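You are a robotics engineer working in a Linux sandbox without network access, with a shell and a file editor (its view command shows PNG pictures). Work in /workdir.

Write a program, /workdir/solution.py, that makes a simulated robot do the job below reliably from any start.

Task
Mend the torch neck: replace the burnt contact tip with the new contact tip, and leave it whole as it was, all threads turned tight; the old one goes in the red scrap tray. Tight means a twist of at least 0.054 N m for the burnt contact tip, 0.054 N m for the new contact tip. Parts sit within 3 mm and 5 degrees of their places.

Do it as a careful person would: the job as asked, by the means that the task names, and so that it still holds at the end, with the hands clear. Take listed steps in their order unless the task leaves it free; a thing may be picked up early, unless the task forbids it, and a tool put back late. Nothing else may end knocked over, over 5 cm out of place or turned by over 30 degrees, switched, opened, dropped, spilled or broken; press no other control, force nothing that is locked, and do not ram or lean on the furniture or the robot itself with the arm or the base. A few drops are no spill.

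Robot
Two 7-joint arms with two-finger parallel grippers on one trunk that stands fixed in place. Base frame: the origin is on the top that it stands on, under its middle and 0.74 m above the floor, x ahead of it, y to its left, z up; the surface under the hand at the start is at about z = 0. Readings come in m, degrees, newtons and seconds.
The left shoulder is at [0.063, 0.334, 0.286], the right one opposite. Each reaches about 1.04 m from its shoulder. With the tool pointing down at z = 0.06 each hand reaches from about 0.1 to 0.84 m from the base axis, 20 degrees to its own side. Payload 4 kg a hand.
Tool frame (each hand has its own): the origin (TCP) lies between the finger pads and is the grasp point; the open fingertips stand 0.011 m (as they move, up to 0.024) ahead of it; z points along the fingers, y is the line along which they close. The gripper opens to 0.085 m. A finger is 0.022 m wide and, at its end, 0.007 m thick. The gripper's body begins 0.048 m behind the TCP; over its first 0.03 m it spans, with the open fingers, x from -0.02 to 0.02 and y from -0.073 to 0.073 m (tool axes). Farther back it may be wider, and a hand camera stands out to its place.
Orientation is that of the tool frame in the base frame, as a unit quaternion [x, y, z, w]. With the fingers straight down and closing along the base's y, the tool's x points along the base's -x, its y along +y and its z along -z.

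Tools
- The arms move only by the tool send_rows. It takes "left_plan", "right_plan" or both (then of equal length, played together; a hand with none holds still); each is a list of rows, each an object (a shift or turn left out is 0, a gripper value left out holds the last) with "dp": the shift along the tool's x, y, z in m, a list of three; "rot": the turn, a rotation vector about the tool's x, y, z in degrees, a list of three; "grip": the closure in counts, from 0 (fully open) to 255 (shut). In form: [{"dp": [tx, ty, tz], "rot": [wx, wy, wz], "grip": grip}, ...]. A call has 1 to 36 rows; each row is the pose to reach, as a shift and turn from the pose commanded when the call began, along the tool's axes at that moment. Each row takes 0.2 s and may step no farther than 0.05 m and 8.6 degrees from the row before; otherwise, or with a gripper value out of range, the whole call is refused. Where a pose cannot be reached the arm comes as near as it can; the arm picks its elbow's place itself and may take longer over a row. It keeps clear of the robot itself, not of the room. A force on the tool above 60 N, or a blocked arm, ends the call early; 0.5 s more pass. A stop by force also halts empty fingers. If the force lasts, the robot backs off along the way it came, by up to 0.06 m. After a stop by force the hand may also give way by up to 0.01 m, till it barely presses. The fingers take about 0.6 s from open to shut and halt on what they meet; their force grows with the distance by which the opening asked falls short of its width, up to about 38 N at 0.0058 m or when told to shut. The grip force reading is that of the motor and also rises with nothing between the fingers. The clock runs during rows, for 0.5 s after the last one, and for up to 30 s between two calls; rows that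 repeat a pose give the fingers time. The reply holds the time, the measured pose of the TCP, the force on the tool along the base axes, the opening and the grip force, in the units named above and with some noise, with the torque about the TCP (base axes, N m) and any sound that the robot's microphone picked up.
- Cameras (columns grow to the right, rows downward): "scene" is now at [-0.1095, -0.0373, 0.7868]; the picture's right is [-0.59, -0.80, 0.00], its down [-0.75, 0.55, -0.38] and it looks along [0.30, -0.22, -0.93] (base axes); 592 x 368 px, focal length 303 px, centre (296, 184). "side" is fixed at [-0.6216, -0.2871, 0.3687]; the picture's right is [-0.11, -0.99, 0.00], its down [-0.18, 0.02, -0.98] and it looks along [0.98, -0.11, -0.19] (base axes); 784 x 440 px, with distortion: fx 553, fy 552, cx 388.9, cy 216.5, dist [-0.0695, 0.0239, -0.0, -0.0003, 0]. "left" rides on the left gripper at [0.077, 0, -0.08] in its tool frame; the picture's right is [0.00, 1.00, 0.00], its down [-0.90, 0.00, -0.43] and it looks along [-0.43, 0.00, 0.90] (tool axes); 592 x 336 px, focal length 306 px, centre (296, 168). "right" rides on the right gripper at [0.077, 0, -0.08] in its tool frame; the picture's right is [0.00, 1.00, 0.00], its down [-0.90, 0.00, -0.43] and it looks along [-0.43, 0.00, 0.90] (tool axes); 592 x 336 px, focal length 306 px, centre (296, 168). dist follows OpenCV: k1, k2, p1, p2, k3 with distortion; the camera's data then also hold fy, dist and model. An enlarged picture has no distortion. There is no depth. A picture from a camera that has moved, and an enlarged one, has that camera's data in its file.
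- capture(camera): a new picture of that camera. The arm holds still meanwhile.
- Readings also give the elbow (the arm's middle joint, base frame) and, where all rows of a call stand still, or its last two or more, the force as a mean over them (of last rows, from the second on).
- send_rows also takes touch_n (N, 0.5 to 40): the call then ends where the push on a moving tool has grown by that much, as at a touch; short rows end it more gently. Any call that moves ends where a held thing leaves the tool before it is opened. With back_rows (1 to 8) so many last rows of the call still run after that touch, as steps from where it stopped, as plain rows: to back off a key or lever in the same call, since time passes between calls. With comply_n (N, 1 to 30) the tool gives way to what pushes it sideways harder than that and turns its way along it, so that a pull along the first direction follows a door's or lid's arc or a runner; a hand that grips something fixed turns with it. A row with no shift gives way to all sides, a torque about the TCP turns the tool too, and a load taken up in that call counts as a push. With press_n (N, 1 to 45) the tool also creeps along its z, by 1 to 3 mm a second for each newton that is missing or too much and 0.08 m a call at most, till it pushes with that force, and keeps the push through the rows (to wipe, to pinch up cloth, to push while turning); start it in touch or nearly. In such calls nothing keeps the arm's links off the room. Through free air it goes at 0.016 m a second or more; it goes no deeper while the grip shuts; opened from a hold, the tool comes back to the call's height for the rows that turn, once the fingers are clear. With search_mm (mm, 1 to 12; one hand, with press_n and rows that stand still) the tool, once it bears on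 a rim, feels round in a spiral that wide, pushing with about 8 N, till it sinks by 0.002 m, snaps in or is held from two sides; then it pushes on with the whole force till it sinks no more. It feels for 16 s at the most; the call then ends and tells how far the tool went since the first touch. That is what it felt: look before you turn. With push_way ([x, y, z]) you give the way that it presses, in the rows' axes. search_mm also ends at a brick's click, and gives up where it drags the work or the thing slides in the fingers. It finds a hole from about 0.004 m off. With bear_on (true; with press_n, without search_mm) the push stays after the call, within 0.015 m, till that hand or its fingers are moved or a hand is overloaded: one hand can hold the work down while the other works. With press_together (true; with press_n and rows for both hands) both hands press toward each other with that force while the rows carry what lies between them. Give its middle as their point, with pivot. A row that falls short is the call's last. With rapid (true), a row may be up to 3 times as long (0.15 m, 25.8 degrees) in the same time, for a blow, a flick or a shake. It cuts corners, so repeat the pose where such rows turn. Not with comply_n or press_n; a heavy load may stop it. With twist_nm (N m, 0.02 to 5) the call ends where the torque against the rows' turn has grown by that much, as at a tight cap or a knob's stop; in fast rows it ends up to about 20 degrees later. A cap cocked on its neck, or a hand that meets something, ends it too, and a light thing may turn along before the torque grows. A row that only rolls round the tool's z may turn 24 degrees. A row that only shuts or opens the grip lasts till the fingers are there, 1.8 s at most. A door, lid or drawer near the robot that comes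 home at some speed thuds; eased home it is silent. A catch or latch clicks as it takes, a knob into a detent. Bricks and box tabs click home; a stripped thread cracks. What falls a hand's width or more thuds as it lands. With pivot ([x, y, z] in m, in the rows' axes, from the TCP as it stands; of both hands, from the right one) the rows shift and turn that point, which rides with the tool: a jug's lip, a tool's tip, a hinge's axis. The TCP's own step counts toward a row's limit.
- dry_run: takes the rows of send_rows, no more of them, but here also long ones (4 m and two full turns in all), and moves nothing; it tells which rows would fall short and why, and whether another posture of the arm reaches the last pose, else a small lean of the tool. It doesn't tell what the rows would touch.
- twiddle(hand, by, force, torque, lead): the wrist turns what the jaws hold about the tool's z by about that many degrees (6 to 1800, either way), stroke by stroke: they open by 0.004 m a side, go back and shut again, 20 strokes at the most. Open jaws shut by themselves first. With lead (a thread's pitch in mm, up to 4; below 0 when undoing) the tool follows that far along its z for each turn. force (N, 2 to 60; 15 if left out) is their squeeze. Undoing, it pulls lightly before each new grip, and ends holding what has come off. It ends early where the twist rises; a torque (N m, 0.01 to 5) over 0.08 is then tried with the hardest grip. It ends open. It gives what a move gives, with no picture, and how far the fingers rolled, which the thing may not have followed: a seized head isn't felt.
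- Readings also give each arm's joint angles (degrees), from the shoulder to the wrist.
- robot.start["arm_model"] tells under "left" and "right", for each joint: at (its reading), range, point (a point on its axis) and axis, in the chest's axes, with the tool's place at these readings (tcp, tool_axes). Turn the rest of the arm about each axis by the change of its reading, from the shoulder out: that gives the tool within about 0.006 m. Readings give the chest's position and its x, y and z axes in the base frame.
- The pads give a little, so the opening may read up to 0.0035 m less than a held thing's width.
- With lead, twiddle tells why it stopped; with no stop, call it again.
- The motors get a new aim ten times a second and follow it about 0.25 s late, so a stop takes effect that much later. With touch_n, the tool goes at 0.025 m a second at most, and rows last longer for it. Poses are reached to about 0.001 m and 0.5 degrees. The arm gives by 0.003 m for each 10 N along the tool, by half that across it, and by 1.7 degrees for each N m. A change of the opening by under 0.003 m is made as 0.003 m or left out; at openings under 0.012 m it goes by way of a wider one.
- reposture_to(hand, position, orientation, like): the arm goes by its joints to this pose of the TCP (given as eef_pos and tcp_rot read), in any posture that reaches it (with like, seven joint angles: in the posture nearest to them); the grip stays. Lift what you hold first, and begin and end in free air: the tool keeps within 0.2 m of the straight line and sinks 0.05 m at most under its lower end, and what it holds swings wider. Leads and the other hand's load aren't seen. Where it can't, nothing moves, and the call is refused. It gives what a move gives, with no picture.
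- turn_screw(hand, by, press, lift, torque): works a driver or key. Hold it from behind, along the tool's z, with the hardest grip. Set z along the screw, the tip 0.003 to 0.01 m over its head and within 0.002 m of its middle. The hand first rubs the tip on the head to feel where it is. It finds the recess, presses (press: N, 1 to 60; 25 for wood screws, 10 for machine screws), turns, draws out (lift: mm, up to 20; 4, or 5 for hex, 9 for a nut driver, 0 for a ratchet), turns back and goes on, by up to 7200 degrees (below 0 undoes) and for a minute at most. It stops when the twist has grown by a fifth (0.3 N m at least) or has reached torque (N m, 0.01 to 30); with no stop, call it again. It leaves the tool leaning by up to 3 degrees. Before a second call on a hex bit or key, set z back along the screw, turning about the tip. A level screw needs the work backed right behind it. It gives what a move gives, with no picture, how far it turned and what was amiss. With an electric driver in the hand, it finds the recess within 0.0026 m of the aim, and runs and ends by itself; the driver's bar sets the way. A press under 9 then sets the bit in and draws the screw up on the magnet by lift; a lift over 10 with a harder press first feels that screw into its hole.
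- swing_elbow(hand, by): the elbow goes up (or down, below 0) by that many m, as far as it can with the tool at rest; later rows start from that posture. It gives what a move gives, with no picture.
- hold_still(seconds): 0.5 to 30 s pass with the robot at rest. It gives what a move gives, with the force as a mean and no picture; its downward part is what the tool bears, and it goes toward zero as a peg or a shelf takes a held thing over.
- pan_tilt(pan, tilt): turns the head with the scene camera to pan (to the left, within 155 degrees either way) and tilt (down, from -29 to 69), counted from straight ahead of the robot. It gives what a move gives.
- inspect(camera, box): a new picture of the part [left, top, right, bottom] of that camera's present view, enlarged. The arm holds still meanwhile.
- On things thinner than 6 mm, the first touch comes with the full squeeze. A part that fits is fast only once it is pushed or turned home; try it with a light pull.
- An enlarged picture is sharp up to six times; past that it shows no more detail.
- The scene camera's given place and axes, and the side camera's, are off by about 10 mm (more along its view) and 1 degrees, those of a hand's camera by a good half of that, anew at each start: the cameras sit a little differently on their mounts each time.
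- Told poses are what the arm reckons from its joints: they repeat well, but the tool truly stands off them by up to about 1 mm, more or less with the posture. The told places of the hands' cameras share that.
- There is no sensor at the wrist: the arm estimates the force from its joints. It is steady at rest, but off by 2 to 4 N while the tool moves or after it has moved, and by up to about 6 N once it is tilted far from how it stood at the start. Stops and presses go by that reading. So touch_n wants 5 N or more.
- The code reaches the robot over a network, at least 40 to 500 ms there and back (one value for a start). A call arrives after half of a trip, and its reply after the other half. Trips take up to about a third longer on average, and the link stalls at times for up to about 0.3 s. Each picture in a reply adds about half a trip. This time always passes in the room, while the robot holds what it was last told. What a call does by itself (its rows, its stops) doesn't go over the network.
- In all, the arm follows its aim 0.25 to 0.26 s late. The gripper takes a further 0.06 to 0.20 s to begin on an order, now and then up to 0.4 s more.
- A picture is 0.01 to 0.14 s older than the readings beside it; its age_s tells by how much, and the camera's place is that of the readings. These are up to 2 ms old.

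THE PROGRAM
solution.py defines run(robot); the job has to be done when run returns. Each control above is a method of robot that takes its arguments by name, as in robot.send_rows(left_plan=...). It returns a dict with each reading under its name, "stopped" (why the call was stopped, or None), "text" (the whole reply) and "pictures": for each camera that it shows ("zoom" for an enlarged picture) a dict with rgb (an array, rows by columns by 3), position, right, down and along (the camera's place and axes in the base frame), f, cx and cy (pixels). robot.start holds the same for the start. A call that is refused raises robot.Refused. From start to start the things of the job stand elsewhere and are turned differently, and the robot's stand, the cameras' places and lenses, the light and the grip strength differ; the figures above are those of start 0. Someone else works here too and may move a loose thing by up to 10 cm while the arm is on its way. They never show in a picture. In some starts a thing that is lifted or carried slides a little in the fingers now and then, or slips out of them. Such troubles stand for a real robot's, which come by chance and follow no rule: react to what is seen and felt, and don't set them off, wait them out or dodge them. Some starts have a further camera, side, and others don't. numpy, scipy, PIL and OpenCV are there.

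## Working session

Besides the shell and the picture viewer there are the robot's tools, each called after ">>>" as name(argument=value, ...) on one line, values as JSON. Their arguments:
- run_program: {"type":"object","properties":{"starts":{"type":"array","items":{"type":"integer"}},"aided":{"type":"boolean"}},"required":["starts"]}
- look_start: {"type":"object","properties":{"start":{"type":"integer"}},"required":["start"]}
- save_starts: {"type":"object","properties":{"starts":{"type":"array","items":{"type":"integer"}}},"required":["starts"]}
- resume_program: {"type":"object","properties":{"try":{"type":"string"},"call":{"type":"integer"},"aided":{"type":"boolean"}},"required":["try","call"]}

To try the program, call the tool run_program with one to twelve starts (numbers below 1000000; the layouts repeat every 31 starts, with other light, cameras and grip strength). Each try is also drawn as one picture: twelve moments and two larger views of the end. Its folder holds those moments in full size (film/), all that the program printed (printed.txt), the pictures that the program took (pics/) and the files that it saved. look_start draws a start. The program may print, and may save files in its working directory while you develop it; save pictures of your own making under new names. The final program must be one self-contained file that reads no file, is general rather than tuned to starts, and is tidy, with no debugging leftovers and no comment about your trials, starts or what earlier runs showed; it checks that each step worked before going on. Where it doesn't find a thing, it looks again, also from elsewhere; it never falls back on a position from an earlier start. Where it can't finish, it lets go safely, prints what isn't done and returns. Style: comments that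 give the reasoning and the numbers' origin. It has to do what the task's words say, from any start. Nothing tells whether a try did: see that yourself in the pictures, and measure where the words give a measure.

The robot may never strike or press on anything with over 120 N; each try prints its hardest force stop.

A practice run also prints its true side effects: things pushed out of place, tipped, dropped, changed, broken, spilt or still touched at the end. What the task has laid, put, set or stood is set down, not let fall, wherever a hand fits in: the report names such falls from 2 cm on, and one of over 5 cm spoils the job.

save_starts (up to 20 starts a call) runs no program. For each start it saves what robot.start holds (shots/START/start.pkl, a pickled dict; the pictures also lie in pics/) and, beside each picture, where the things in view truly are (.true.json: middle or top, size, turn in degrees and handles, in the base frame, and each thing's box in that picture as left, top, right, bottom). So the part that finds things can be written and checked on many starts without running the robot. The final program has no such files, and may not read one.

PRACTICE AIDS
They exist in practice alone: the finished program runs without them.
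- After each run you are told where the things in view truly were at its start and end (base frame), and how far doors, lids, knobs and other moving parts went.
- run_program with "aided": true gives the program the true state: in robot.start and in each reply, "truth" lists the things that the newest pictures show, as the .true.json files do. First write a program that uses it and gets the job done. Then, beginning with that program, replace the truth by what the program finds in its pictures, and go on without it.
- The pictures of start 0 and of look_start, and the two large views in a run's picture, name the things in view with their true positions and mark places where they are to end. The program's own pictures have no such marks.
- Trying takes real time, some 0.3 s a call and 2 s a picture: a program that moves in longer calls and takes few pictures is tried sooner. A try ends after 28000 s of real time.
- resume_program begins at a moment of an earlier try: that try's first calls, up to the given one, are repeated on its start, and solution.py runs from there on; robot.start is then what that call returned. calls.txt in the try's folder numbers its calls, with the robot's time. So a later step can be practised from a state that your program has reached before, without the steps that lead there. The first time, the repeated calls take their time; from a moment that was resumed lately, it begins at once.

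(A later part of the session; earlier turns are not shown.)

```bash
cd /workdir && cat src/c_view.py src/d_find.py
```

```text
# ---------------------------------------------------------------- pictures

def ramp(value, zero, one):
    return np.clip((value - zero) / (one - zero), 0, 1)


def colour_logs(rgb):
    """Logs of brightness, red over green and green over blue. Shade leaves the last two alone."""
    logs = np.log(rgb + 8)
    return logs.mean(2), logs[..., 0] - logs[..., 1], logs[..., 1] - logs[..., 2]


def bench_tint(picture):
    """The bench's two colour ratios as this camera shows them: the commonest yellowish colour."""
    _, red, yellow = colour_logs(cv2.GaussianBlur(picture['rgb'].astype(np.float32), (0, 0), 1.5))
    tan = (red > 0.03) & (red < 0.45) & (yellow > 0.16)
    return np.array([np.median(red[tan]), np.median(yellow[tan])]) if tan.mean() > 0.03 else None


class View:
    """A picture with its camera. Colours are judged against the bench's, which takes out the colour cast."""

    def __init__(self, picture, tint, position=None):
        self.rgb = cv2.GaussianBlur(picture['rgb'].astype(np.float32), (0, 0), 0.8)
        self.size = np.array(self.rgb.shape[1::-1])
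        self.f, self.centre = picture['f'], np.array([picture['cx'], picture['cy']])
        self.position = np.array(picture['position'] if position is None else position, float)
        self.axes = Rotation.from_matrix(np.column_stack([picture[k] for k in ('right', 'down', 'along')])).as_matrix()
        self.screens, self.maps = [], {}
        light, red, yellow = colour_logs(self.rgb)
        self.red, self.yellow = red - tint[0], yellow - tint[1]
        self.wood = ramp(np.hypot(self.red, self.yellow), 0.15, 0.08)
        self.light = light - np.median(light[self.wood > 0.5] if self.wood.mean() > 0.02 else light)

    def remounted(self, error):
        """The same picture from a camera that is shifted (m) and turned (rad) in its own axes."""
        other = copy.copy(self)
        other.position = self.position + self.axes @ error[:3]
        other.axes = self.axes @ Rotation.from_rotvec(error[3:]).as_matrix()
        return other

    def project(self, points):
        local = (points - self.position) @ self.axes
        return self.centre + self.f * local[..., :2] / np.maximum(local[..., 2:], 1e-3)

    def on_level(self, pixels, height):
        flat = (pixels - self.centre) / self.f
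        rays = flat @ self.axes[:, :2].T + self.axes[:, 2]
        return self.position + rays * (height - self.position[2]) / np.minimum(rays[..., 2:], -1e-3)

    def scale(self, point):
        """Pixels per metre at this point."""
        return self.f / np.linalg.norm(point - self.position)

    def window(self, point, radius):
        """The box of pixels round a point, of the picture's shape, and no smaller than a sixth of it."""
        half = self.size / 2 * np.clip(2 * radius * self.scale(point) / self.size[1], 1 / 6, 1)
        middle = np.clip(self.project(point), half, self.size - half)
        return [int(round(edge)) for edge in (*(middle - half), *(middle + half))]

    def shows(self, points):
        pixels = self.project(points)
        return ((pixels > 1) & (pixels < self.size - 1)).all(-1) & ~hidden(points, self.position, self.screens)

    def open_sight(self):
        """Which pixels look down to the bench's level past the screens. A border of zeros surrounds it."""
        grid = np.stack(np.meshgrid(*[np.arange(2, n, 4) for n in self.size]), -1)
        clear = np.uint8(~hidden(self.on_level(grid, 0.0), self.position, self.screens))
        return np.pad(cv2.resize(clear, tuple(self.size), interpolation=cv2.INTER_NEAREST), 1)

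    def votes(self, look, points, blur):
        """For each point, +1 to -1 for having the look or not, and whether this view has a say."""
        u, v = np.moveaxis(np.clip(self.project(points) + 1, 0, self.size + 1).astype(int), -1, 0)
        seen = self.open_sight[v, u]
        return np.pad(2 * self.map(look, blur) - 1, 1)[v, u] * seen, seen

    def map(self, look, blur=0):
        """How much each pixel has this look, from 0 to about 1."""
        if (look, blur) not in self.maps:
            self.maps[look, blur] = (cv2.GaussianBlur(self.map(look), (0, 0), blur) if blur
                                     else self.classify(look).astype(np.float32))
        return self.maps[look, blur]

    def classify(self, look):
        """Against the wood's ratios (0, 0; grain +-0.04), grey lies at (-0.18, -0.29), teal at
        (-0.5, -0.35), the tray's red at (0.75, -0.2) and copper near (0.4, 0.15)."""
        light, red, yellow, wood = self.light, self.red, self.yellow, self.wood
        grey = ramp(np.hypot(red + 0.18, yellow + 0.29), 0.17, 0.10)
        return {
            'wood': lambda: wood,
            'not wood': lambda: 1 - wood,
            'teal': lambda: ramp(red, -0.30, -0.40),
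            'red': lambda: ramp(red - yellow, 0.45, 0.70) * ramp(yellow, 0.05, -0.05),
            'not red': lambda: 1 - self.map('red'),
            'near teal': lambda: cv2.dilate(self.map('teal', 1), np.ones([int(0.06 * self.scale(np.zeros(3)))] * 2)),
            'copper': lambda: ramp(red, 0.08, 0.28) * ramp(yellow, -0.12, -0.02),
            'burnt': lambda: ramp(light, -0.4, -0.9),
            'steel': lambda: ramp(light, -0.5, -0.9),
            'black': lambda: ramp(light, -0.7, -1.1),
            'pale': lambda: grey * ramp(light, -0.7, -0.4),
            'bright': lambda: np.exp(light),
            'dim': lambda: -np.exp(light),
        }[look]()

    def sample(self, look, pixels):
        """The map's values there; NaN outside the picture. Pixel centres lie at half numbers."""
        flat = (pixels.reshape(-1, 2) - 0.5).T[::-1]
        values = map_coordinates(self.map(look), flat, order=1, cval=np.nan)
        return values.reshape(pixels.shape[:-1])

    def blobs(self, look, height, least, most):
        """Patches of this look whose area (m2) lies in the range: their points on a level at that height."""
        count, labels, stats, middles = cv2.connectedComponentsWithStats(np.uint8(self.map(look, 1) > 0.5))
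        found = []
        for i in range(1, count):
            point = self.on_level(middles[i] + 0.5, height)
            if least < stats[i, cv2.CC_STAT_AREA] / self.scale(point) ** 2 < most:
                found.append(point)
        return found


def match(views, template, poses, blur):
    """How well a standing thing fits at each pose (x, y, yaw), from -1 to 1.

    The template lists points of the thing with the look that they should have. Points that no
    view shows count as nothing, so a half hidden thing is still found."""
    cos, sin = np.cos(np.radians(poses[:, 2:])), np.sin(np.radians(poses[:, 2:]))
    total = np.zeros(len(poses))
    for points, look in template:
        x, y, z = points.T
        there = np.stack([poses[:, :1] + cos * x - sin * y, poses[:, 1:2] + sin * x + cos * y, z + 0 * cos], -1)
        votes, voters = 0, 0
        for view in views:
            pixels = max(1, round(blur * view.scale(np.append(poses[:, :2].mean(0), 0))))
            vote, seen = view.votes(look, there, pixels)
            votes, voters = votes + vote, voters + seen
        total += (votes / np.maximum(voters, 1)).mean(1)
    return total / len(template)


def search(views, template, poses, step, yaw_step, rounds=3):
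    """The best of these poses, refined on ever finer grids, and its score."""
    around = np.stack(np.meshgrid(*[np.arange(-2, 3)] * 3), -1).reshape(-1, 3)
    for _ in range(rounds + 1):
        margin = max(0.7 * step, 0.003)
        scores = np.concatenate([match(views, template(margin), batch, 0.6 * margin)
                                 for batch in np.array_split(poses, len(poses) // 4000 + 1)])
        best = poses[np.argmax(scores)]
        step, yaw_step = step / 2, yaw_step / 2
        poses = best + around * [step, step, yaw_step]
    return best, scores.max()


def pose_grid(middle, reach, step, yaws):
    offsets = np.arange(-reach, reach + step / 2, step)
    return np.stack(np.meshgrid(middle[0] + offsets, middle[1] + offsets, yaws), -1).reshape(-1, 3)


def hull_sides(pixels):
    """The convex outline of these pixels: corner indices, and each side's outward normal."""
    corners = cv2.convexHull(pixels.astype(np.float32), returnPoints=False)[:, 0]
    sides = np.roll(pixels[corners], -1, 0) - pixels[corners]
    lengths = np.linalg.norm(sides, axis=1) + 1e-9
    normals = sides[:, ::-1] * [1, -1] / lengths[:, None]
    return corners, lengths, normals * np.sign(((pixels[corners] - pixels.mean(0)) * normals).sum())


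def outline_samples(view, groups):
    """Points along the visible outlines, each as a blend of two of its piece's points.

    Groups are (look, convex pieces), listed from back to front; the pieces of a group make one
    silhouette, and a group without a look only hides what is behind it."""
    pieces = [(rank, look, points) for rank, (look, group) in enumerate(groups) for points in group]
    pixels = [view.project(points) for _, _, points in pieces]
    hulls = [hull_sides(p) for p in pixels]
    first = np.cumsum([0] + [len(p) for p in pixels])
    for i, (rank, look, points) in enumerate(pieces):
        if look is None:
            continue
        corners, lengths, normals = hulls[i]
        run = np.append(0, np.cumsum(lengths))
        count = int(np.clip(run[-1] / 4, 12, 90))
        along = (np.arange(count) + 0.5) * run[-1] / count
        side = np.searchsorted(run, along) - 1
        share = ((along - run[side]) / lengths[side])[:, None]
        a, b = corners[side], np.roll(corners, -1)[side]
        spots = (1 - share) * pixels[i][a] + share * pixels[i][b]
        keep = view.shows((1 - share) * points[a] + share * points[b])
        for j, (other_rank, _, _) in enumerate(pieces):
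            if j != i and other_rank >= rank:
                other_corners, _, other_normals = hulls[j]
                outside = (spots @ other_normals.T - (pixels[j][other_corners] * other_normals).sum(1)).max(1)
                keep &= outside > (0.3 if other_rank == rank else 2.5)
        if keep.any():
            yield look, spots[keep], normals[side][keep], first[i] + a[keep], first[i] + b[keep], share[keep]


def edge_offsets(view, look, spots, normals, reach):
    """How far out along each normal the look falls off most steeply (pixels); NaN where it doesn't."""
    steps = np.arange(-np.ceil(reach), np.ceil(reach) + 0.1, 0.5)
    line = spots[:, None] + steps[:, None] * normals[:, None]
    span = normals[:, None] * np.clip(reach / 6, 1, 3)
    drop = np.nan_to_num(view.sample(look, line - span) - view.sample(look, line + span))
    best = np.argmax(drop * np.exp(-0.5 * (steps / reach) ** 2), 1).clip(1, len(steps) - 2)
    before, peak, after = (drop[np.arange(len(spots)), best + k] for k in (-1, 0, 1))
    fine = np.clip(0.25 * (before - after) / np.minimum(before - 2 * peak + after, -1e-6), -0.5, 0.5)
    return np.where((peak > 0.08) & (peak > 0.95 * np.maximum(before, after)), steps[best] + fine, np.nan)


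def fit_outlines(scene, guess, spread, reaches):
    """Fits numbers to pictures by the outlines that they predict.

    scene(numbers) gives the views and the groups of pieces. The numbers are held to the guess by
    its spread. Edges are sought within each of the reaches (m) in turn. Returns the numbers and the
    share of the visible outline that lies on an edge."""
    guess, spread = np.array(guess, float), np.array(spread, float)
    numbers, support = guess.copy(), 0.0

    def stacked(values):
        views, groups = scene(values)
        points = np.vstack([piece for _, group in groups for piece in group])
        return [view.project(points) for view in views], points.mean(0)

    for reach in reaches:
        views, groups = scene(numbers)
        pixels, middle = stacked(numbers)
        nudged = [stacked(numbers + 0.01 * step)[0] for step in np.diag(spread)]
        offsets, slopes = [], []
        for k, view in enumerate(views):
            scale = view.scale(middle)
            rates = np.stack([(moved[k] - pixels[k]) * 100 for moved in nudged], -1)
            for look, spots, normals, a, b, share in outline_samples(view, groups):
                offsets.append(edge_offsets(view, look, spots, normals, max(2.5, reach * scale)) / scale)
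                blend = (1 - share[..., None]) * rates[a] + share[..., None] * rates[b]
                slopes.append((blend * normals[..., None]).sum(1) / scale)
        if not offsets:
            return numbers, 0.0
        offsets, slopes = np.concatenate(offsets), np.vstack(slopes)
        found = ~np.isnan(offsets)
        offsets, slopes, step = offsets[found], slopes[found], np.zeros(len(guess))
        for _ in range(6):
            # Cauchy weights drop stray edges. Neighbouring samples err alike, so four count as one.
            weights = 1 / ((reach / 4) ** 2 + (offsets - slopes @ step) ** 2) / 4
            step = np.linalg.solve(slopes.T @ (slopes * weights[:, None]) + np.eye(len(guess)),
                                   slopes.T @ (weights * offsets) - (numbers - guess) / spread)
        numbers = numbers + step * spread
        support = np.sum(np.abs(offsets - slopes @ step) < reach / 2) / max(len(found), 30)
    return numbers, support


# ---------------------------------------------------------------- finding things

def rectangle(half_x, half_y, height, step):
    """Points round a level rectangle."""
    points = Solid([0, 0, height], [half_x, half_y, 0]).skin(step)
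    return points[(np.abs(points[:, :2]) > np.array([half_x, half_y]) - 1e-9).any(1)]


# Each template takes the margin by which its points keep off the thing's edges.

def clamp_template(margin):
    """The leaflet's drawings of the clamp fail on the wood round it."""
    return [(rectangle(PLATE[0] - margin - 0.002, PLATE[1] - margin - 0.002, PLATE[2], 0.012), 'black'),
            (rectangle(0.026 - margin, 0.02 - margin, 0.04, 0.012), 'teal'),
            (rectangle(PLATE[0] + 2 * margin, PLATE[1] + 2 * margin, 0.005, 0.012), 'wood')]


def tray_template(margin):
    return [(rectangle(TRAY_HALF[0] - margin, TRAY_HALF[1] - margin, TRAY_HEIGHT, 0.01), 'red'),
            (rectangle(TRAY_HALF[0] - margin, TRAY_HALF[1] - margin, 0.002, 0.01), 'red'),
            (rectangle(TRAY_HALF[0] + margin, TRAY_HALF[1] + margin, TRAY_HEIGHT, 0.01), 'not red')]


def holder_template(margin):
    """The block is as tan as the bench; its hole and its two steel tabs give it away."""
    ends = np.array([[x, y, 1] for x in (1, -1) for y in (1, -1)])
    inset = min(margin, 0.005)
    return [(ring(0.005 - min(margin, 0.004), 0.016, n=6), 'black'),
            (np.vstack([ends * [x, 0.0115 - inset, 0.004] for x in (0.034, 0.047 - inset)]), 'not wood'),
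            (np.vstack([ring(r, 0.016, n=8) for r in (0.006 + margin, 0.018)]), 'wood'),
            (np.vstack([ends * [0.04, 0.0115 + margin, 0.002], ends * [0.047 + margin, 0.005, 0.002]]), 'wood')]


def leaflet_template(margin):
    """Paper along the rim, wood outside the low edges, and teal drawings, which the floor hasn't."""
    def on_board(xs, ups):
        return np.array([[x, up, 0] for x in xs for up in ups]) @ BOARD_AXES.T
    across, sides = np.linspace(-0.19, 0.19, 12), np.array([1, -1])
    return [(np.vstack([on_board(across, [margin]), on_board(across[::2], [0.1, 0.2, BOARD_LENGTH - 0.02])]), 'not wood'),
            (on_board(sides * (BOARD_HALF - margin), np.linspace(0.02, 0.28, 8)), 'not wood'),
            (on_board(across, [-1.5 * margin]), 'wood'),
            (on_board(sides * (BOARD_HALF + margin), np.linspace(0.0, 0.1, 6)), 'wood'),
            (on_board([-0.14, 0, 0.14], [0.06, 0.18]), 'near teal')]


def distinct(points, apart):
    kept = []
    for point in points:
        if all(np.linalg.norm(point[:2] - other[:2]) > apart for other in kept):
            kept.append(point)
    return kept


def best_match(views, template, seeds, reach, step, yaws, least):
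    """The best pose near any of the seeds, or None if nothing there scores enough."""
    found = [search(views, template, pose_grid(seed, reach, step, yaws), step, yaws[1] - yaws[0])
             for seed in distinct(seeds, reach) if np.hypot(seed[0], seed[1]) < WORKING_RANGE]
    pose, score = max(found, key=lambda f: f[1], default=(None, -1))
    return pose if score > least else None


def find_clamp(views):
    seeds = [seed for view in views for seed in view.blobs('teal', 0.04, 3e-4, 8e-3)]
    return best_match(views, clamp_template, seeds, 0.024, 0.008, np.arange(0, 180, 15), 0.25)


def find_tray(views):
    seeds = [seed for view in views for seed in view.blobs('red', 0.015, 1.5e-3, 2.5e-2)]
    return best_match(views, tray_template, seeds, 0.05, 0.01, np.arange(0, 180, 15), 0.3)


def find_holder(views):
    seeds = [seed for view in views for seed in view.blobs('black', 0.016, 2e-5, 1.3e-4)]
    seeds = np.array(distinct(seeds, 0.004)).reshape(-1, 3)
    seeds = seeds[match(views, holder_template(0.004)[::2], seeds * [1, 1, 0], 0.001) > 0.2] if len(seeds) else []
    return best_match(views, holder_template, seeds, 0.004, 0.004, np.arange(0, 180, 10), 0.3)


def find_leaflet(views, clamp):
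    """It stands within reading range of the work, and faces it."""
    poses = pose_grid(clamp, 0.5, 0.025, np.arange(0, 360, 10))
    to_work = clamp[:2] - poses[:, :2]
    ahead = to_work[:, 0] * np.sin(np.radians(poses[:, 2])) - to_work[:, 1] * np.cos(np.radians(poses[:, 2]))
    pose, score = search(views, leaflet_template, poses[ahead > 0.04], 0.025, 10, rounds=4)
    return pose if score > 0.25 else None


def clamp_outlines(pose, look, nozzle_on):
    """The plate, its screw heads and the nozzle's dark mouth. The first, wide pass uses the black plate alone."""
    fine = look == 'dim'
    groups = [(look, [box(-PLATE[0], PLATE[0], -PLATE[1], PLATE[1], 0, PLATE[2])]),
              ('bright' if fine else None, [ring(0.0052, 0.0127, x, y, 16) for x, y in SCREWS]),
              (None, [box(-0.029, 0.029, -0.023, 0.023, 0.01, 0.05),
                      np.vstack([ring(0.016, 0.05), ring(0.016, 0.12), ring(0.011, 0.136)])])]
    if fine and nozzle_on:
        groups.append((look, [NOZZLE_MOUTH + (NOZZLE_SEAT + NOZZLE.length / 2) * UP]))
    return [(look, [place(piece, pose) for piece in pieces]) for look, pieces in groups]


def calibrate(views, clamp):
    """The hand camera's mounting error and the clamp's pose, from views with the hand turned different ways.

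    The error turns with the hand and the clamp doesn't, which tells them apart."""
    numbers = np.append(np.zeros(6), clamp)
    spread = [0.004, 0.004, 0.008, 0.007, 0.007, 0.007, 0.01, 0.01, 3]
    for look, reaches in (('black', (0.02, 0.016, 0.012, 0.008, 0.004)), ('dim', (0.006, 0.004, 0.002, 0.001, 0.001))):
        numbers, support = fit_outlines(
            lambda x: ([view.remounted(x[:6]) for view in views], clamp_outlines(x[6:], look, True)),
            numbers, spread, reaches)
    return numbers[:6], numbers[6:], support


def fit_part(views, part, pose, shift, lean, reaches=(0.004, 0.002, 0.001, 0.0006)):
    """A part's pose near the given one, and its support. `shift` (m) and `lean` (degrees) are how far off it may be."""
    axes = any_frame(pose[1])

    def posed(numbers):
        return numbers[:3], unit(axes @ [numbers[3], numbers[4], 1])
    numbers, support = fit_outlines(lambda x: (views, part.outline(posed(x), axes[:, 0])), [*pose[0], 0, 0],
                                    [*(np.ones(3) * shift), np.radians(lean), np.radians(lean)], reaches)
    return posed(numbers), support


def recognise(view, part, point, floor):
    """The pose of the part that shows round this point: on its side with any heading, or on its end."""
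    pixel = view.project(point)
    guesses = [part.lying(view.on_level(pixel, floor + part.lying_height), heading, floor) for heading in range(0, 360, 24)]
    guesses += [part.standing(view.on_level(pixel, floor + share * part.length), floor) for share in (0.5, 1.0)]
    fits = [fit_part([view], part, guess, (0.006, 0.006, 0.002), 10, (0.006, 0.004, 0.002)) for guess in guesses]
    return fit_part([view], part, max(fits, key=lambda fit: fit[1])[0], (0.003, 0.003, 0.002), 5)
```

```bash
cd /workdir && cat src/e_arm.py src/f_hold.py src/g_bench.py
```

```text
# ---------------------------------------------------------------- reach, clearance and routes

class Chain:
    """One arm's joints. All methods work on many postures at once; angles are in radians."""

    def __init__(self, start, side):
        model = start['arm_model'][side]
        origin, axes = np.array(start['chest position']), np.array(start['chest axes']).T
        self.zero, self.limits = np.radians(model['at']), np.radians(model['range'])
        self.ways = np.array([unit(axes @ way) for way in model['axis']])
        self.points = origin + np.array(model['point']) @ axes.T
        self.tcp = origin + axes @ model['tcp']
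        self.tool = Rotation.from_matrix(axes @ np.array(model['tool_axes']).T).as_matrix()
        self.shoulder = np.append(self.points[0, :2], self.points[1, 2])
        self.upper_arm, self.forearm = np.linalg.norm(np.diff(self.points[1::2], axis=0), axis=1)
        foot = self.shoulder * [1, 1, 0]
        self.column = [Solid.rod(foot, self.shoulder, 0.048),
                       Solid.rod(self.shoulder - 0.08 * UP, self.shoulder + 0.06 * UP, 0.066)]

    def forward(self, joints):
        """TCP, tool axes, and a point and the direction of each joint's axis."""
        angles = np.atleast_2d(joints) - self.zero
        axes, shift = np.broadcast_to(np.eye(3), (len(angles), 3, 3)), 0
        points, ways = np.empty((2, len(angles), 7, 3))
        for i in range(7):
            points[:, i], ways[:, i] = axes @ self.points[i] + shift, axes @ self.ways[i]
            axes = axes @ Rotation.from_rotvec(angles[:, i, None] * self.ways[i]).as_matrix()
            shift = points[:, i] - axes @ self.points[i]
        return axes @ self.tcp + shift, axes @ self.tool, points, ways

    def follow(self, joints, tcp, tool, steps=3, free_roll=False):
        """The least joint motion toward these tool poses, as the arm makes it, and what is still missing."""
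        for step in range(steps + 1):
            now_tcp, now_tool, points, ways = self.forward(joints)
            twist = Rotation.from_matrix(tool @ now_tool.transpose(0, 2, 1)).as_rotvec()
            miss = np.hstack([tcp - now_tcp, WRIST_SETBACK * twist])
            if step == steps:
                return joints, np.linalg.norm(miss, axis=1)
            rates = np.concatenate([np.cross(ways, now_tcp[:, None] - points), WRIST_SETBACK * ways], axis=2)
            change = (rates @ np.linalg.solve(rates.transpose(0, 2, 1) @ rates + 1e-4 * np.eye(6), miss[..., None]))[..., 0]
            change *= np.minimum(1, 0.2 / (np.abs(change).max(1, keepdims=True) + 1e-9))
            stops = self.limits[:, 1] - 0.06 + 9 * free_roll * (np.arange(7) == 6)
            joints = np.clip(joints + change, np.where(self.limits[:, 0] > 0, self.limits[:, 0] + 0.06, -stops), stops)

    def raised_elbow(self, tcp, tool):
        """Elbow and wrist with the elbow at its highest, and the slack (m) that the arm then has.

        The elbow's limit keeps the wrist 0.243 m from the shoulder, and the wrist bends 117 degrees."""
        wrist = tcp - WRIST_SETBACK * tool[..., 2]
        span = np.linalg.norm(wrist - self.shoulder, axis=-1, keepdims=True)
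        out = (wrist - self.shoulder) / span
        rise = UP - out[..., 2:] * out
        along = (span ** 2 + self.upper_arm ** 2 - self.forearm ** 2) / (2 * span)
        aside = np.sqrt(np.maximum(self.upper_arm ** 2 - along ** 2, 0))
        elbow = self.shoulder + along * out + aside * rise / (np.linalg.norm(rise, axis=-1, keepdims=True) + 1e-9)
        bend = np.arccos(np.clip(((wrist - elbow) * tool[..., 2]).sum(-1) / self.forearm, -1, 1))
        slack = np.min([span[..., 0] - 0.26, self.upper_arm + self.forearm - 0.02 - span[..., 0],
                        0.2 * (np.radians(110) - bend)], axis=0)
        return elbow, wrist, slack

    def links_clearance(self, solids, elbow, wrist):
        """Upper arm and forearm are taken as rows of balls of 60 mm radius."""
        shares = np.linspace(0, 1, 6)[:, None, None]
        balls = np.concatenate([elbow + 0.5 * shares * (self.shoulder - elbow), elbow + shares * (wrist - elbow)])
        return np.min([solid.distance(balls).min(0) for solid in solids], axis=0) - 0.06

    def solids(self, joints, opening):
        tcp, tool, points, _ = self.forward(joints)
        return [*self.column, Solid.rod(self.shoulder, points[0, 3], 0.056),
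                Solid(points[0, 3], [0.062] * 3, rounding=0.062), Solid.rod(points[0, 3], points[0, 5], 0.054),
                *[solid.moved(tcp[0], tool[0]) for solid in HAND_BODY + finger_solids(opening)]]


@functools.cache
def hand_skins(opening):
    """Points on the hand's surface, piece by piece: dense on the fingers, which go into the tight places."""
    return ([solid.skin(0.004 if i % 5 < 2 else 0.01) for i, solid in enumerate(finger_solids(opening))]
            + [solid.grown(0.002).skin(0.016) for solid in HAND_BODY])


def clearance(solids, skins, tcp, tool, enough, overhead=1.0):
    """The least distance from the skins to the solids at each tool pose, counted up to `enough`."""
    middles = np.array([skin.mean(0) for skin in skins])
    radii = np.array([np.linalg.norm(skin - middle, axis=1).max() for skin, middle in zip(skins, middles)])
    turned = tool.transpose(0, 2, 1)
    middles = tcp[:, None] + middles @ turned
    least = np.full(len(tcp), enough)
    for solid in solids:
        rough = solid.distance(middles)
        least = np.minimum(least, np.where(rough.min(1) < 0, rough.min(1) - 0.005, enough))
        for k in np.flatnonzero((rough - radii < least[:, None]).any(0)):
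            near = np.flatnonzero((rough[:, k] - radii[k] < least) & (least > -0.005))
            if len(near):
                gaps = solid.distance(tcp[near, None] + skins[k] @ turned[near], overhead)
                least[near] = np.minimum(least[near], gaps.min(1))
    return least


def to_course(tcp, tool):
    """A pose as six numbers: TCP, the lean from straight down as a level rotation vector, and the yaw.

    Straight lines in these numbers can take the yaw the long way round, as the last joint's stop may need."""
    hinge = np.cross(-UP, tool[:, 2])
    lean = hinge / (np.linalg.norm(hinge) + 1e-12) * np.arccos(np.clip(-tool[2, 2], -1, 1))
    return np.array([*tcp, *lean[:2], np.radians(bearing(Rotation.from_rotvec(-lean).apply(tool[:, 0])))])


def from_course(course):
    lean = Rotation.from_rotvec(np.column_stack([course[:, 3:5], np.zeros(len(course))]))
    return course[:, :3], (lean * Rotation.from_rotvec(course[:, 5:] * UP)).as_matrix() @ pointing_down(0)


def sweep(corners):
    """How far the hand's outermost parts travel on each leg: the wrist in a lean, the camera in a yaw."""
    legs = np.diff(corners, axis=0)
    return np.linalg.norm(legs[:, :3], axis=1) + 0.2 * np.hypot(legs[:, 3], legs[:, 4]) + 0.1 * np.abs(legs[:, 5])


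def trace(corners, step):
    """Poses along a course, no farther apart than the step. The corners are among them."""
    return np.vstack([corners[:1]] + [np.linspace(a, b, int(np.ceil(length / step)) + 1)[1:]
                                      for a, b, length in zip(corners, corners[1:], sweep(corners))])


def detours(start, goal, count, spread, rng):
    """Courses from start to goal, with either way round for the yaw, over two random corners."""
    short = start[5] + (goal[5] - start[5] + np.pi) % (2 * np.pi) - np.pi
    for i in range(count):
        end = np.append(goal[:5], short - (i % 2) * 2 * np.pi * np.sign(short - start[5]))
        size = spread * rng.random()
        height = max(start[2], end[2]) + size * rng.uniform(0, 0.25)
        corners = []
        for near, far in ((start, end), (end, start)):
            corner = near + (far - near) * rng.uniform(0, 0.5, 3)[[0, 0, 0, 1, 1, 2]] * (rng.random() < 0.7)
            corner[:2] += size * rng.normal(0, 0.08, 2)
            corner[2] = rng.uniform(near[2], height) if rng.random() < 0.4 else height
            corner[3:5] = corner[3:5] * (1 - min(size, 1) * rng.random()) + size * rng.normal(0, 0.15, 2)
            corners.append(corner)
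        yield np.array([start, end]) if i < 2 else np.array([start, *corners, end])


def routes(chain, solids, skins, joints, start, goal, keep_low):
    """Courses that the arm can follow from these joint angles without touching anything, best first."""
    rng = np.random.default_rng(0)
    start, goal = to_course(*start), to_course(*goal)
    for count, spread in ((2, 0), (60, 0.5), (160, 1.0), (300, 1.5)):
        courses = list(detours(start, goal, count, spread, rng))
        traces = [trace(course, 0.014) for course in courses]
        tcp, tool = from_course(np.vstack(traces))
        firsts = np.cumsum([0] + [len(t) for t in traces])
        slack = chain.raised_elbow(tcp, tool)[2]
        ranked = []
        for course, first, last in zip(courses, firsts, firsts[1:]):
            if slack[first:last].min() < min(0, slack[first], slack[last - 1]) - 0.005:
                continue
            gaps = clearance(solids + chain.column, skins, tcp[first:last], tool[first:last], 0.025)
            # The wanted gap grows from what the two ends have to 25 mm, as the arm cuts its corners.
            steps = np.arange(len(gaps))
            wanted = np.minimum(0.025, np.minimum(gaps[0] + 0.003 * steps, gaps[-1] + 0.003 * steps[::-1]))
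            lack = (wanted - gaps).max()
            if np.all(gaps > np.minimum(wanted - 0.001, 0.4 * wanted)) and (count > 2 or lack < 0.003):
                cost = sweep(course).sum() + 25 * lack + 2 * keep_low * course[:, 2].max()
                ranked.append((cost, first, last, course))
        ranked = sorted(ranked, key=lambda entry: entry[0])[:40]
        if not ranked:
            continue
        firsts, lasts = (np.array([entry[k] for entry in ranked]) for k in (1, 2))
        postures, good = np.tile(joints, (len(ranked), 1)), np.ones(len(ranked), bool)
        elbows_and_wrists = []
        for step in range((lasts - firsts).max()):
            at = np.minimum(firsts + step, lasts - 1)
            postures, miss = chain.follow(postures, tcp[at], tool[at], 2)
            good &= miss < 0.002
            elbows_and_wrists.append(chain.forward(postures)[2][:, 3::2])
        links = np.concatenate(elbows_and_wrists)
        gaps = chain.links_clearance(solids, links[:, 0], links[:, 1]).reshape(-1, len(ranked))
        good &= gaps.min(0) > np.minimum(0.008, gaps[0] - 0.002)
        for i in np.flatnonzero(good):
            yield ranked[i][3], postures[i]


# ---------------------------------------------------------------- ways to hold a part

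@dataclasses.dataclass(eq=False)
class Hold:
    """The tool's pose in a part's frame, with the opening before and after the jaws shut."""
    tcp: np.ndarray
    tool: np.ndarray
    opening: float
    width: float

    @property
    def slant(self):
        """Degrees between the fingers and the part's axis; 0 is straight from its upper end."""
        return angle_between(-self.tool[:, 2], UP)

    def at(self, middles, frames):
        """The tool's poses for a part at these places and with these axes."""
        return middles + frames @ self.tcp, frames @ self.tool


def shank_hold(part, slant, dip):
    """Pads on the shank, as low as the collar allows. Their lowest corner reaches `dip` past the axis."""
    cos, sin = np.cos(np.radians(slant)), np.sin(np.radians(slant))
    tool = frame([-sin, 0, -cos], np.array([cos, 0, -sin]))
    pad = Solid.spanning(-PAD_HALF_WIDTH, PAD_HALF_WIDTH, 0, 0, -PAD_LENGTH, 0).skin(0.0005) @ tool.T
    fingertip = np.array([-dip - pad[:, 0].min(), 0, 0])
    # In the plane of the pads a collar is 7.5 mm wide to each side; they keep 2.5 mm above it.
    fingertip[2] = part.shank[0] + 0.0025 - pad[np.abs(pad[:, 0] + fingertip[0]) < 0.0075, 2].min()
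    return Hold(fingertip - fingertip_lead(part.width) * tool[:, 2], tool, round(part.width + 0.014, 3), part.width)


def top_hold(part):
    return shank_hold(part, 0, PAD_HALF_WIDTH)


def slanted_holds(part):
    """Holds that take a lying part off the bench and stand it upright, with about half the turn at each end."""
    return [shank_hold(part, slant, part.width / 2 - 0.0011) for slant in (50, 54, 46, 58, 42, 62)]


def spun_frames(pose, step=15):
    """A turned part may be held from any side: all round if it is upright, else from near above."""
    if pose[1][2] > 0.9:
        return np.array([frame(pose[1], level(spin)) for spin in range(0, 360, step)])
    return np.array([turn(pose[1], spin) @ frame(pose[1], UP) for spin in (0, 5, -5, 10, -10)])


def room(chain, solids, tcp, tool, openings, enough=0.012):
    """The least gap that hand and arm keep at each pose. Heights are known well and the hand comes down
    by feel, so a gap over something's top counts sixfold."""
    elbow, wrist, slack = chain.raised_elbow(tcp, tool)
    least = np.minimum(np.minimum(0.5 * slack, chain.links_clearance(solids, elbow, wrist) - 0.005), enough)
    for opening in openings:
        alive = np.flatnonzero(least > -0.005)
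        gaps = clearance(solids + chain.column, hand_skins(opening), tcp[alive], tool[alive], enough, 6.0)
        least[alive] = np.minimum(least[alive], gaps)
    return least


def free_grips(chain, solids, part, pose):
    """Grips that lift a lying part out of a tight place, best first, as (worth, tcp, tool, hold).

    Random grips are bred toward the most room. The pads may take any cylindrical stretch or the two
    end faces, a little off centre or askew, since shutting jaws draw the part into line."""
    rng, axes, found = np.random.default_rng(0), frame(pose[1], UP), []
    skin = np.vstack([solid.skin(0.003) for solid in part.solids])
    kinds = [(2 * radius, (low, high), 0) for low, high, radius in part.cylinders if 2 * radius > 0.009]
    kinds += [(part.length, (0, 0), 90)] if part.length < 0.06 else []
    for (width, (low, high), across), flip, spare in itertools.product(kinds, (0, 180), (0.004, 0.007)):
        opening = round(width + 2 * spare, 3)
        square = frame([-1, 0, 0], -UP) @ turn(UP, across + flip)
        bearing_line = np.outer(np.linspace(low, high, 12) if not across else [-width / 2, width / 2], UP)
        # Genes: slant, lean and skew (degrees), and the fingertips' place in the part's frame.
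        middle = [-part.lying_slope * (not across), 0, 0, -0.003, 0, (low + high) / 2]
        spread = np.array([8 if across else 22, 16, 8, 0.002, 0.004 if across else 0.001, 0.002 if across else 0.008])
        genes = middle + spread * rng.normal(size=(600, 6))
        for generation in range(5):
            tool = Rotation.from_euler('ZXY', genes[:, [1, 2, 0]], degrees=True).as_matrix() @ square

            def from_fingertips(points):
                return np.moveaxis((points - genes[:, None, 3:]) @ tool, -1, 0)
            x, y, z = from_fingertips(bearing_line)
            borne = ((np.abs(x) < PAD_HALF_WIDTH - 0.0015) & (z < -0.0015)).mean(1)
            x, y, z = from_fingertips(skin)
            swept = (np.abs(x) < PAD_HALF_WIDTH + 0.0015) & (z < 0.0015)
            valid = borne > 0.9 if across else borne * (high - low) >= min(0.005, 0.9 * (high - low))
            if not across:
                valid &= ~(swept & (np.hypot(skin[:, 0], skin[:, 1]) > width / 2 + 0.001)).any(1)
            keep = np.flatnonzero(valid & (np.abs(genes[:, 2]) < 22))
            if not len(keep):
                break
            tcp = pose[0] + (genes[keep, 3:] - fingertip_lead(width) * tool[keep, :, 2]) @ axes.T
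            gaps = np.minimum(room(chain, solids, tcp, axes @ tool[keep], (opening, width), 0.007),
                              opening / 2 - (np.abs(y) * swept).max(1)[keep])
            firmness = np.minimum(borne[keep] * (high - low), 0.012) if not across else 0.006
            worth = gaps + 0.15 * firmness - 3e-5 * np.abs(genes[keep, :3]) @ [0.3, 0.5, 1]
            order = np.argsort(-worth)[:10]
            best, best_tool = genes[keep[order[0]]], tool[keep[order[0]]]
            offspring = np.repeat(genes[keep[order]], 15, 0)
            genes = np.vstack([genes[keep[order]], offspring + 0.4 * 0.75 ** generation * spread * rng.normal(size=offspring.shape)])
        else:
            if gaps[order[0]] > 0.0005:
                held_tool = Rotation.from_euler('ZY', [best[1], best[0] * (not across)], degrees=True).as_matrix() @ square
                fingertips = best[3:] - held_tool[:, 1] * (best[3:] @ held_tool[:, 1])
                hold = Hold(fingertips - fingertip_lead(width) * held_tool[:, 2], held_tool, opening, width)
                found.append((worth[order[0]], tcp[order[0]], axes @ best_tool, hold))
    return sorted(found, key=lambda grip: -grip[0])


# ---------------------------------------------------------------- what is known of the workplace

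class Bench:
    def __init__(self):
        self.clamp = self.leaflet = self.holder = self.tray = None    # each (x, y, yaw)
        self.robot = POLE + HEAD
        self.wall = []
        self.parts = {}             # the pose of each part that isn't in the hand
        self.overviews = []
        self.spots = np.zeros((0, 3))

    def solids(self, *without):
        solids = self.robot + self.wall
        for shape, pose in ((CLAMP + NECK, self.clamp), (LEAFLET, self.leaflet), (HOLDER, self.holder), (TRAY, self.tray)):
            if pose is not None:
                solids = solids + [solid.placed(pose) for solid in shape]
        for part, pose in self.parts.items():
            if part not in without:
                solids = solids + part.solids_at(pose)
        return solids

    def gap_at(self, points, *without):
        return np.min([solid.distance(points) for solid in self.solids(*without)], axis=0)

    def standing_screens(self):
        """The tall things, behind which a part may be hidden."""
        screens = [solid.placed(self.clamp) for solid in CLAMP[1:4]]
        return screens + ([LEAFLET[0].placed(self.leaflet)] if self.leaflet is not None else [])

    def floor_at(self, point):
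        """The height of what a part at this point would lie on."""
        bases = ((CLAMP[0], self.clamp), (HOLDER[0], self.holder), (TRAY[0], self.tray))
        return max([solid.centre[2] + solid.half[2] for solid, pose in bases
                    if pose is not None and solid.placed(pose).distance(point * [1, 1, 0]) < 0], default=0.0)

    def map_spots(self, columns):
        """Places on the bench where something may be set down: seen to be wood, and 6 cm from the bench's
        edge, from other people's things and from whatever no picture shows."""
        grid = pose_grid(self.clamp, 0.5, 0.01, [0.0])
        known = np.min([self.gap_at(grid)] + [solid.distance(grid) for solid in columns], axis=0) < 0.02
        wood = np.max([view.votes('wood', grid, 1)[0] for view in self.overviews], axis=0) > 0.3
        side = int(np.sqrt(len(grid)))
        inland = distance_transform_edt(np.pad((known | wood).reshape(side, side), 1))[1:-1, 1:-1] * 0.01
        inland[::2], inland[:, ::2] = 0, 0
        self.spots = grid[wood & (inland.ravel() > 0.06)]

    def open_spots(self, gap, *without):
        return self.spots[self.gap_at(self.spots + 0.003 * UP, *without) > gap]

    def wall_off(self, arm_solids):
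        """Behind the leaflet there may be a wall. Stay short of the leaflet's back, or of where the robot
        already was."""
        if self.leaflet is None:
            return
        back = level(self.clamp[2] + 90)
        back *= np.sign(back[:2] @ (self.leaflet[:2] - self.clamp[:2]))
        things = arm_solids + [solid.placed(self.leaflet) for solid in LEAFLET]
        farthest = max((solid.skin(0.05) @ back).max() for solid in things)
        self.wall = [Solid(back * (farthest + 0.5), [0.5, 2, 2], turn(UP, bearing(back)))]


def best_turns(chain, solids, hold, pose, enough=0.02):
    """The tool's poses for a hold on a part at this pose, with the room that each has; roomiest first."""
    tcp, tool = hold.at(pose[0], spun_frames(pose, 10))
    gaps = room(chain, solids, tcp, tool, (hold.opening, hold.width), enough)
    if pose[1][2] > 0.9:
        gaps = 0.7 * gaps + 0.3 * np.minimum(gaps, np.minimum(np.roll(gaps, 1), np.roll(gaps, -1)))
    return [(gaps[i], tcp[i], tool[i]) for i in np.argsort(-gaps.round(4), kind='stable')]


def staging_poses(chain, bench, part, holds, near):
    """Poses on the open bench from which one of these holds can take the part, best first.

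    The part may roll a little when it is let go, so the neighbouring headings must do as well."""
    spots, headings = bench.open_spots(0.03, part), np.arange(0, 360, 15)
    lying = [part.lying((0, 0), heading) for heading in headings]
    middles = (spots[:, None] + lying[0][0] + np.zeros((len(headings), 1))).reshape(-1, 3)
    frames = np.tile([frame(axis, UP) for _, axis in lying], (len(spots), 1, 1))
    gaps = np.max([room(chain, bench.solids(part), *hold.at(middles, frames), [hold.opening], 0.025) for hold in holds], axis=0)
    gaps = gaps.reshape(len(spots), len(headings))
    gaps = 0.5 * gaps + 0.5 * np.minimum(gaps, np.minimum(np.roll(gaps, 1, 1), np.roll(gaps, -1, 1)))
    way = np.linalg.norm(spots - near * [1, 1, 0], axis=1) + np.linalg.norm(spots[:, :2] - bench.clamp[:2], axis=1)
    worth = np.where(gaps > 0.004, gaps - 0.02 * way[:, None], -np.inf)
    for spot, heading in zip(*np.unravel_index(np.argsort(-worth, axis=None), worth.shape)):
        if np.isfinite(worth[spot, heading]):
            yield part.lying(spots[spot], headings[heading]), gaps[spot, heading]
```

```bash
cd /workdir && cat src/h_hand.py hooks.py mk.sh
```

```text
# ---------------------------------------------------------------- the working hand

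class Setback(Exception):
    """Something went otherwise than planned; the step can be tried again."""


class Hand:
    def __init__(self, robot, side, bench):
        self.robot, self.side, self.bench = robot, side, bench
        self.chain = Chain(robot.start, side)
        self.part = self.hold = None    # what it holds, and how
        self.camera_error, self.tint = np.zeros(6), None
        self.note(robot.start)

    def note(self, reply):
        self.reply, self.stopped = reply, reply['stopped']
        self.tcp = np.array(reply[self.side + '_eef_pos'])
        self.tool = Rotation.from_quat(reply[self.side + '_tcp_rot']).as_matrix()
        self.joints = np.radians(reply[self.side + '_joint angles'])
        self.width = reply[self.side + '_gripper_width']

    def rest(self):
        self.note(self.robot.hold_still(seconds=0.5))

    def send(self, rows, **options):
        self.note(self.robot.send_rows(**{self.side + '_plan': rows}, **options))
        self.check_load()

    def check_load(self):
        """The jaws shut further once a part has slipped out. The pads give by up to 3.5 mm."""
        if self.part and self.stopped:
            stopped = self.stopped
            self.rest()
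            self.stopped = stopped
        if self.part and self.width < 0.005:
            part, (middle, axis) = self.part, self.part_pose()
            self.part = None
            self.bench.parts[part] = part.lying(middle, 0)
            raise Setback(f'the {part.name} slipped out of the fingers')

    def part_pose(self):
        axes = self.tool @ self.hold.tool.T
        return self.tcp - axes @ self.hold.tcp, axes[:, 2]

    def set_opening(self, opening):
        if abs(opening - self.width) > 0.001:
            self.send([{'grip': int(np.clip(round(255 * (1 - opening / FULL_OPENING)), 0, 255))}])

    def grasp(self, part, hold):
        self.send([{'grip': 255}])
        if self.width < 0.005:
            self.set_opening(hold.opening)
            return False
        self.part, self.hold = part, hold
        self.bench.parts.pop(part, None)
        return True

    def release(self):
        self.bench.parts[self.part], self.part = self.part_pose(), None
        self.set_opening(max(self.hold.opening, self.width + 0.01))

    def rows(self, course):
        """Rows count from the pose last commanded. Reckoning them from the measured one makes up for the sag."""
        tcp, tool = from_course(course)
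        turns = Rotation.from_matrix(self.tool.T @ tool).as_rotvec(degrees=True)
        return [{'dp': list(shift), 'rot': list(rot)} for shift, rot in zip((tcp - self.tcp) @ self.tool, turns)]

    def run(self, corners, step=0.035, **options):
        """Follows a course, at most 8 degrees a row, till its end or a stop."""
        course = []
        for a, b in zip(corners, corners[1:]):
            angle = np.degrees(np.hypot(*(b - a)[3:5]) + abs(b[5] - a[5]))
            course += list(np.linspace(a, b, 1 + int(np.ceil(max(np.linalg.norm((b - a)[:3]) / step, angle / 8, 1))))[1:])
        for first in range(0, len(course), 36):
            self.send(self.rows(np.array(course[first:first + 36])), **options)
            if self.stopped or np.linalg.norm(self.tcp - course[first:first + 36][-1][:3]) > 0.012:
                return False
        return True

    def slide(self, tcp, tool=None, step=0.02, **options):
        """A short straight move. False if it was stopped."""
        ends = to_course(self.tcp, self.tool), to_course(tcp, self.tool if tool is None else tool)
        return self.run(next(detours(*ends, 1, 0, np.random.default_rng(0))), step, **options)

    def settle(self, tcp, tool):
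        """A move ends up to 1 mm short; a second, small one takes that out."""
        for _ in range(3):
            if np.linalg.norm(tcp - self.tcp) < 0.0003 and Rotation.from_matrix(self.tool.T @ tool).magnitude() < 0.004:
                break
            self.slide(tcp, tool)

    def feel(self, tcp, force=6.0):
        """Goes straight there unless it touches something first, and returns how far short it stopped.

        The force reading drifts by some newtons in motion, so an early touch is tried again, harder."""
        way = unit(tcp - self.tcp)
        self.slide(tcp, step=0.002, touch_n=force)
        if self.stopped and (tcp - self.tcp) @ way > 0.007:
            self.slide(tcp, step=0.002, touch_n=force + 4)
        return (tcp - self.tcp) @ way

    def skins(self):
        skins = hand_skins(round(self.width, 3))
        if self.part:
            skins = skins + [(solid.skin(0.005) - self.hold.tcp) @ self.hold.tool for solid in self.part.solids]
        return skins

    def effort(self, tcp, tool):
        """Roughly how far away a pose is, minding that the last joint can't pass its stop."""
        start, goal = to_course(self.tcp, self.tool), to_course(tcp, tool)
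        roll = (goal[5] - start[5] + np.pi) % (2 * np.pi) - np.pi
        if abs(self.joints[6] + self.roll_sense() * roll) > 2.9:
            roll -= 2 * np.pi * np.sign(roll)
        return sweep(np.array([start, np.append(goal[:5], start[5] + roll)]))[0]

    def joints_near(self, tcp, tool):
        """About the posture that the arm would have at this pose; the last joint may lie past its stop."""
        hinge = np.cross(self.tool[:, 2], tool[:, 2])
        unrolled = turn(hinge + 1e-9, angle_between(self.tool[:, 2], tool[:, 2])) @ self.tool
        joints = self.joints[None]
        for share in np.linspace(0, 1, 9)[1:]:
            axes = turn(hinge + 1e-9, share * angle_between(self.tool[:, 2], tool[:, 2])) @ self.tool
            joints = self.chain.follow(joints, (self.tcp + share * (tcp - self.tcp))[None], axes[None], 2, free_roll=True)[0]
        roll = -self.roll_sense() * np.radians(bearing(unrolled.T @ tool[:, 0]))
        return np.append(joints[0, :6], (joints[0, 6] + roll + np.pi) % (2 * np.pi) - np.pi)

    def roll_sense(self):
        """The last joint's change for a yaw to the left with the tool down."""
        return -np.sign(self.chain.ways[6] @ self.chain.tool[:, 2])

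    def allowed(self, corners):
        """Whether the robot itself, which also keeps clear of its own body, would follow this course."""
        course = trace(corners, max(0.03, sweep(corners).sum() / 30))[1:]
        return 'every row is in reach' in self.robot.dry_run(**{self.side + '_plan': self.rows(course)})['text']

    def go(self, tcp, tool, then=None, suits=lambda joints: True):
        """Goes there by a clear route, if the arm can then also slide on to `then`. False if it didn't set off."""
        found = routes(self.chain, [BENCH] + self.bench.solids(), self.skins(), self.joints,
                       (self.tcp, self.tool), (tcp, tool), self.part is not None)
        for course in itertools.islice((course for course, joints in found if suits(joints)), 3):
            if self.allowed(course if then is None else np.vstack([course, [*then, *course[-1, 3:]]])):
                if not self.run(course):
                    raise Setback(f'the arm was stopped on its way ({self.stopped})')
                return True
        return False

    def go_to_one(self, options, purpose, **conditions):
        """Tries the options (hover point, tool axes, final point, anything) in turn, and returns the one taken."""
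        options = list(itertools.islice(options, 8))
        for attempt in range(2):
            for option in options:
                if self.go(*option[:3], **conditions):
                    return option
            self.note(self.robot.swing_elbow(hand=self.side, by=0.2))
        raise Setback(f'found no way to {purpose}')

    def view(self, picture, calibrated=True):
        """The told TCP and the nominal mount place the camera more steadily than the picture's own data."""
        if self.tint is None:
            self.tint = bench_tint(picture)
        view = View(picture, self.tint)
        tool = view.axes @ CAMERA_AXES.T
        view.position = self.tcp + tool @ CAMERA_PLACE
        view.screens = [solid.moved(self.tcp, tool).grown(0.0005 if calibrated else 0.006) for solid in finger_solids(self.width)]
        view.screens += [solid.grown(0.002) for solid in self.bench.robot + self.chain.column]
        return view.remounted(self.camera_error) if calibrated else view

    def overview(self, calibrated=True):
        self.rest()
        picture = self.robot.capture(camera=self.side)['pictures'][self.side]
        self.lens = View(picture, (0, 0))
        return self.view(picture, calibrated)

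    def close_up(self, point, radius, calibrated=True):
        """An enlarged picture of what lies within the radius of a point."""
        self.rest()
        lens = copy.copy(self.lens)
        lens.position, lens.axes = self.tcp + self.tool @ CAMERA_PLACE, self.tool @ CAMERA_AXES
        box = lens.remounted(self.camera_error).window(point, radius)
        return self.view(self.robot.inspect(camera=self.side, box=box)['pictures']['zoom'], calibrated)

    def look_at(self, point, reach, avoiding=()):
        """Brings the camera to where it sees all round the point, steeply, and not from where it has been."""
        leans = [np.eye(3)] + [turn(level(way), lean) for lean in (18, 36) for way in range(0, 360, 45)]
        tools = np.array([lean @ pointing_down(yaw) for lean in leans for yaw in range(0, 360, 30)] * 2)
        distances = np.repeat([reach, reach + 0.08], len(tools) // 2)
        sights = tools @ turn([0, 1, 0], -18)[:, 2]     # a little above the picture's middle, clear of the fingers
        eyes = point - distances[:, None] * sights
        tcps = eyes - tools @ CAMERA_PLACE
        solids = self.bench.solids()
        gaps = room(self.chain, solids, tcps, tools, [round(self.width, 3)], 0.02)
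        around = point + ring(0.018, 0.004, n=8)
        screens = [solid for solid in solids + self.chain.column if solid.distance(point) > 0.002]
        options = []
        for i in np.flatnonzero((gaps > 0.008) & (sights[:, 2] < -0.7)):
            cost = (self.effort(tcps[i], tools[i]) + 2 * distances[i] + 1.5 * sights[i, 2] - 10 * gaps[i]
                    + 1.5 * hidden(around, eyes[i], screens).mean()
                    + sum(angle_between(sights[i], point - view.position) < 22 for view in avoiding))
            options.append((cost, tcps[i], tools[i]))
        self.go_to_one(((tcp, tool, None) for _, tcp, tool in sorted(options, key=lambda o: o[0])), 'look there')


# ======================= dev hooks
import time as _time, traceback as _tb
np.set_printoptions(precision=4, suppress=True, linewidth=220)
class _Spy:
    def __init__(s, robot):
        s.robot, s.start, s.Refused, s.truth, s.n, s.t = robot, robot.start, robot.Refused, {}, 0, 0
        s.truth.update({t['name']: t for t in robot.start.get('truth', [])})
    def __getattr__(s, name):
        def call(**kw):
            r = getattr(s.robot, name)(**kw); s.n += 1; s.t = r.get('time_s', s.t)
            s.truth.update({t['name']: t for t in r.get('truth', [])})
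            extra = [l for l in r['text'].split('\n') if not l.startswith(('left_', 'right_', 'chest', 'head', 'time_s', 'left joints allow', 'right joints allow'))]
            opts = {k: v for k, v in kw.items() if not k.endswith('_plan')}
            if name in ('send_rows', 'twiddle', 'swing_elbow', 'reposture_to'):
                R = Rotation.from_quat(r['left_tcp_rot']).as_matrix(); c = to_course(np.array(r['left_eef_pos']), R)
                print(f"  [{s.n}] {s.t:.0f}s {name}", len(kw.get('left_plan', [])), opts if name != 'reposture_to' else '', c[:3], np.degrees(c[3:]).round(1), 'w', r['left_gripper_width'], 'F', r['left_ft_force'], 'q', np.round(r['left_joint angles']).astype(int), *extra)
            elif name == 'dry_run':
                if 'every row' not in r['text']: print(f"  [{s.n}] dry", *extra)
            elif name in ('capture', 'inspect'): print(f"  [{s.n}] {name}", kw['camera'])
            return r
        return call
_TRUE = {'new contact tip': 'new contact tip', 'burnt contact tip': 'burnt contact tip', 'nozzle': 'torch nozzle'}
def _wrap(cls, name):
    f = getattr(cls, name)
    def g(self, *a, **k):
        t0 = _time.process_time()
        print('>', name, *[x.name for x in a if isinstance(x, Part)])
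        r = f(self, *a, **k)
        print('<', name, round(_time.process_time() - t0, 1), r if isinstance(r, (bool, float)) else '')
        return r
    setattr(cls, name, g)
for _n in [n for n in vars(Job) if callable(getattr(Job, n)) and n not in ('__init__', 'arm_solids', 'scene_view', 'pan_toward', 'ranked', 'approach', 'yaw_spans', 'candidates', 'nozzle_spots', 'twiddle')]: _wrap(Job, _n)
_wrap(Hand, 'go'); _wrap(Hand, 'look_at')
_fit_part = fit_part
def fit_part(views, part, pose, shift, lean, *a):
    r = _fit_part(views, part, pose, shift, lean, *a)
    if lean != 10:
        T = _spy.truth.get(_TRUE[part.name], {})
        print('   fit', part.name, len(views), r[0][0], 'tilt', round(angle_between(r[0][1], UP), 1), 'to', round(bearing(r[0][1])), 'sup', round(r[1], 2), 'moved', ((r[0][0] - pose[0]) * 1e3).round(1), 'TRUE', T.get('centre'), T.get('tilt'))
    return r
_calibrate = calibrate
def calibrate(*a):
    r = _calibrate(*a); print('   cal', r[0][:3] * 1e3, np.degrees(r[0][3:]), r[1], r[2]); return r
_run = run
def run(robot):
    global _spy
    _spy = _Spy(robot)
    try: _run(_spy)
    except Exception: print(_tb.format_exc()[-900:])
    print('END', _spy.t, 's', _spy.n, 'calls; cpu', round(_time.process_time()))
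cat src/*.py > final.py; if [ "$1" = final ]; then cp final.py solution.py; else cat final.py hooks.py $1 > solution.py; fi; python3 -c "import solution"
```

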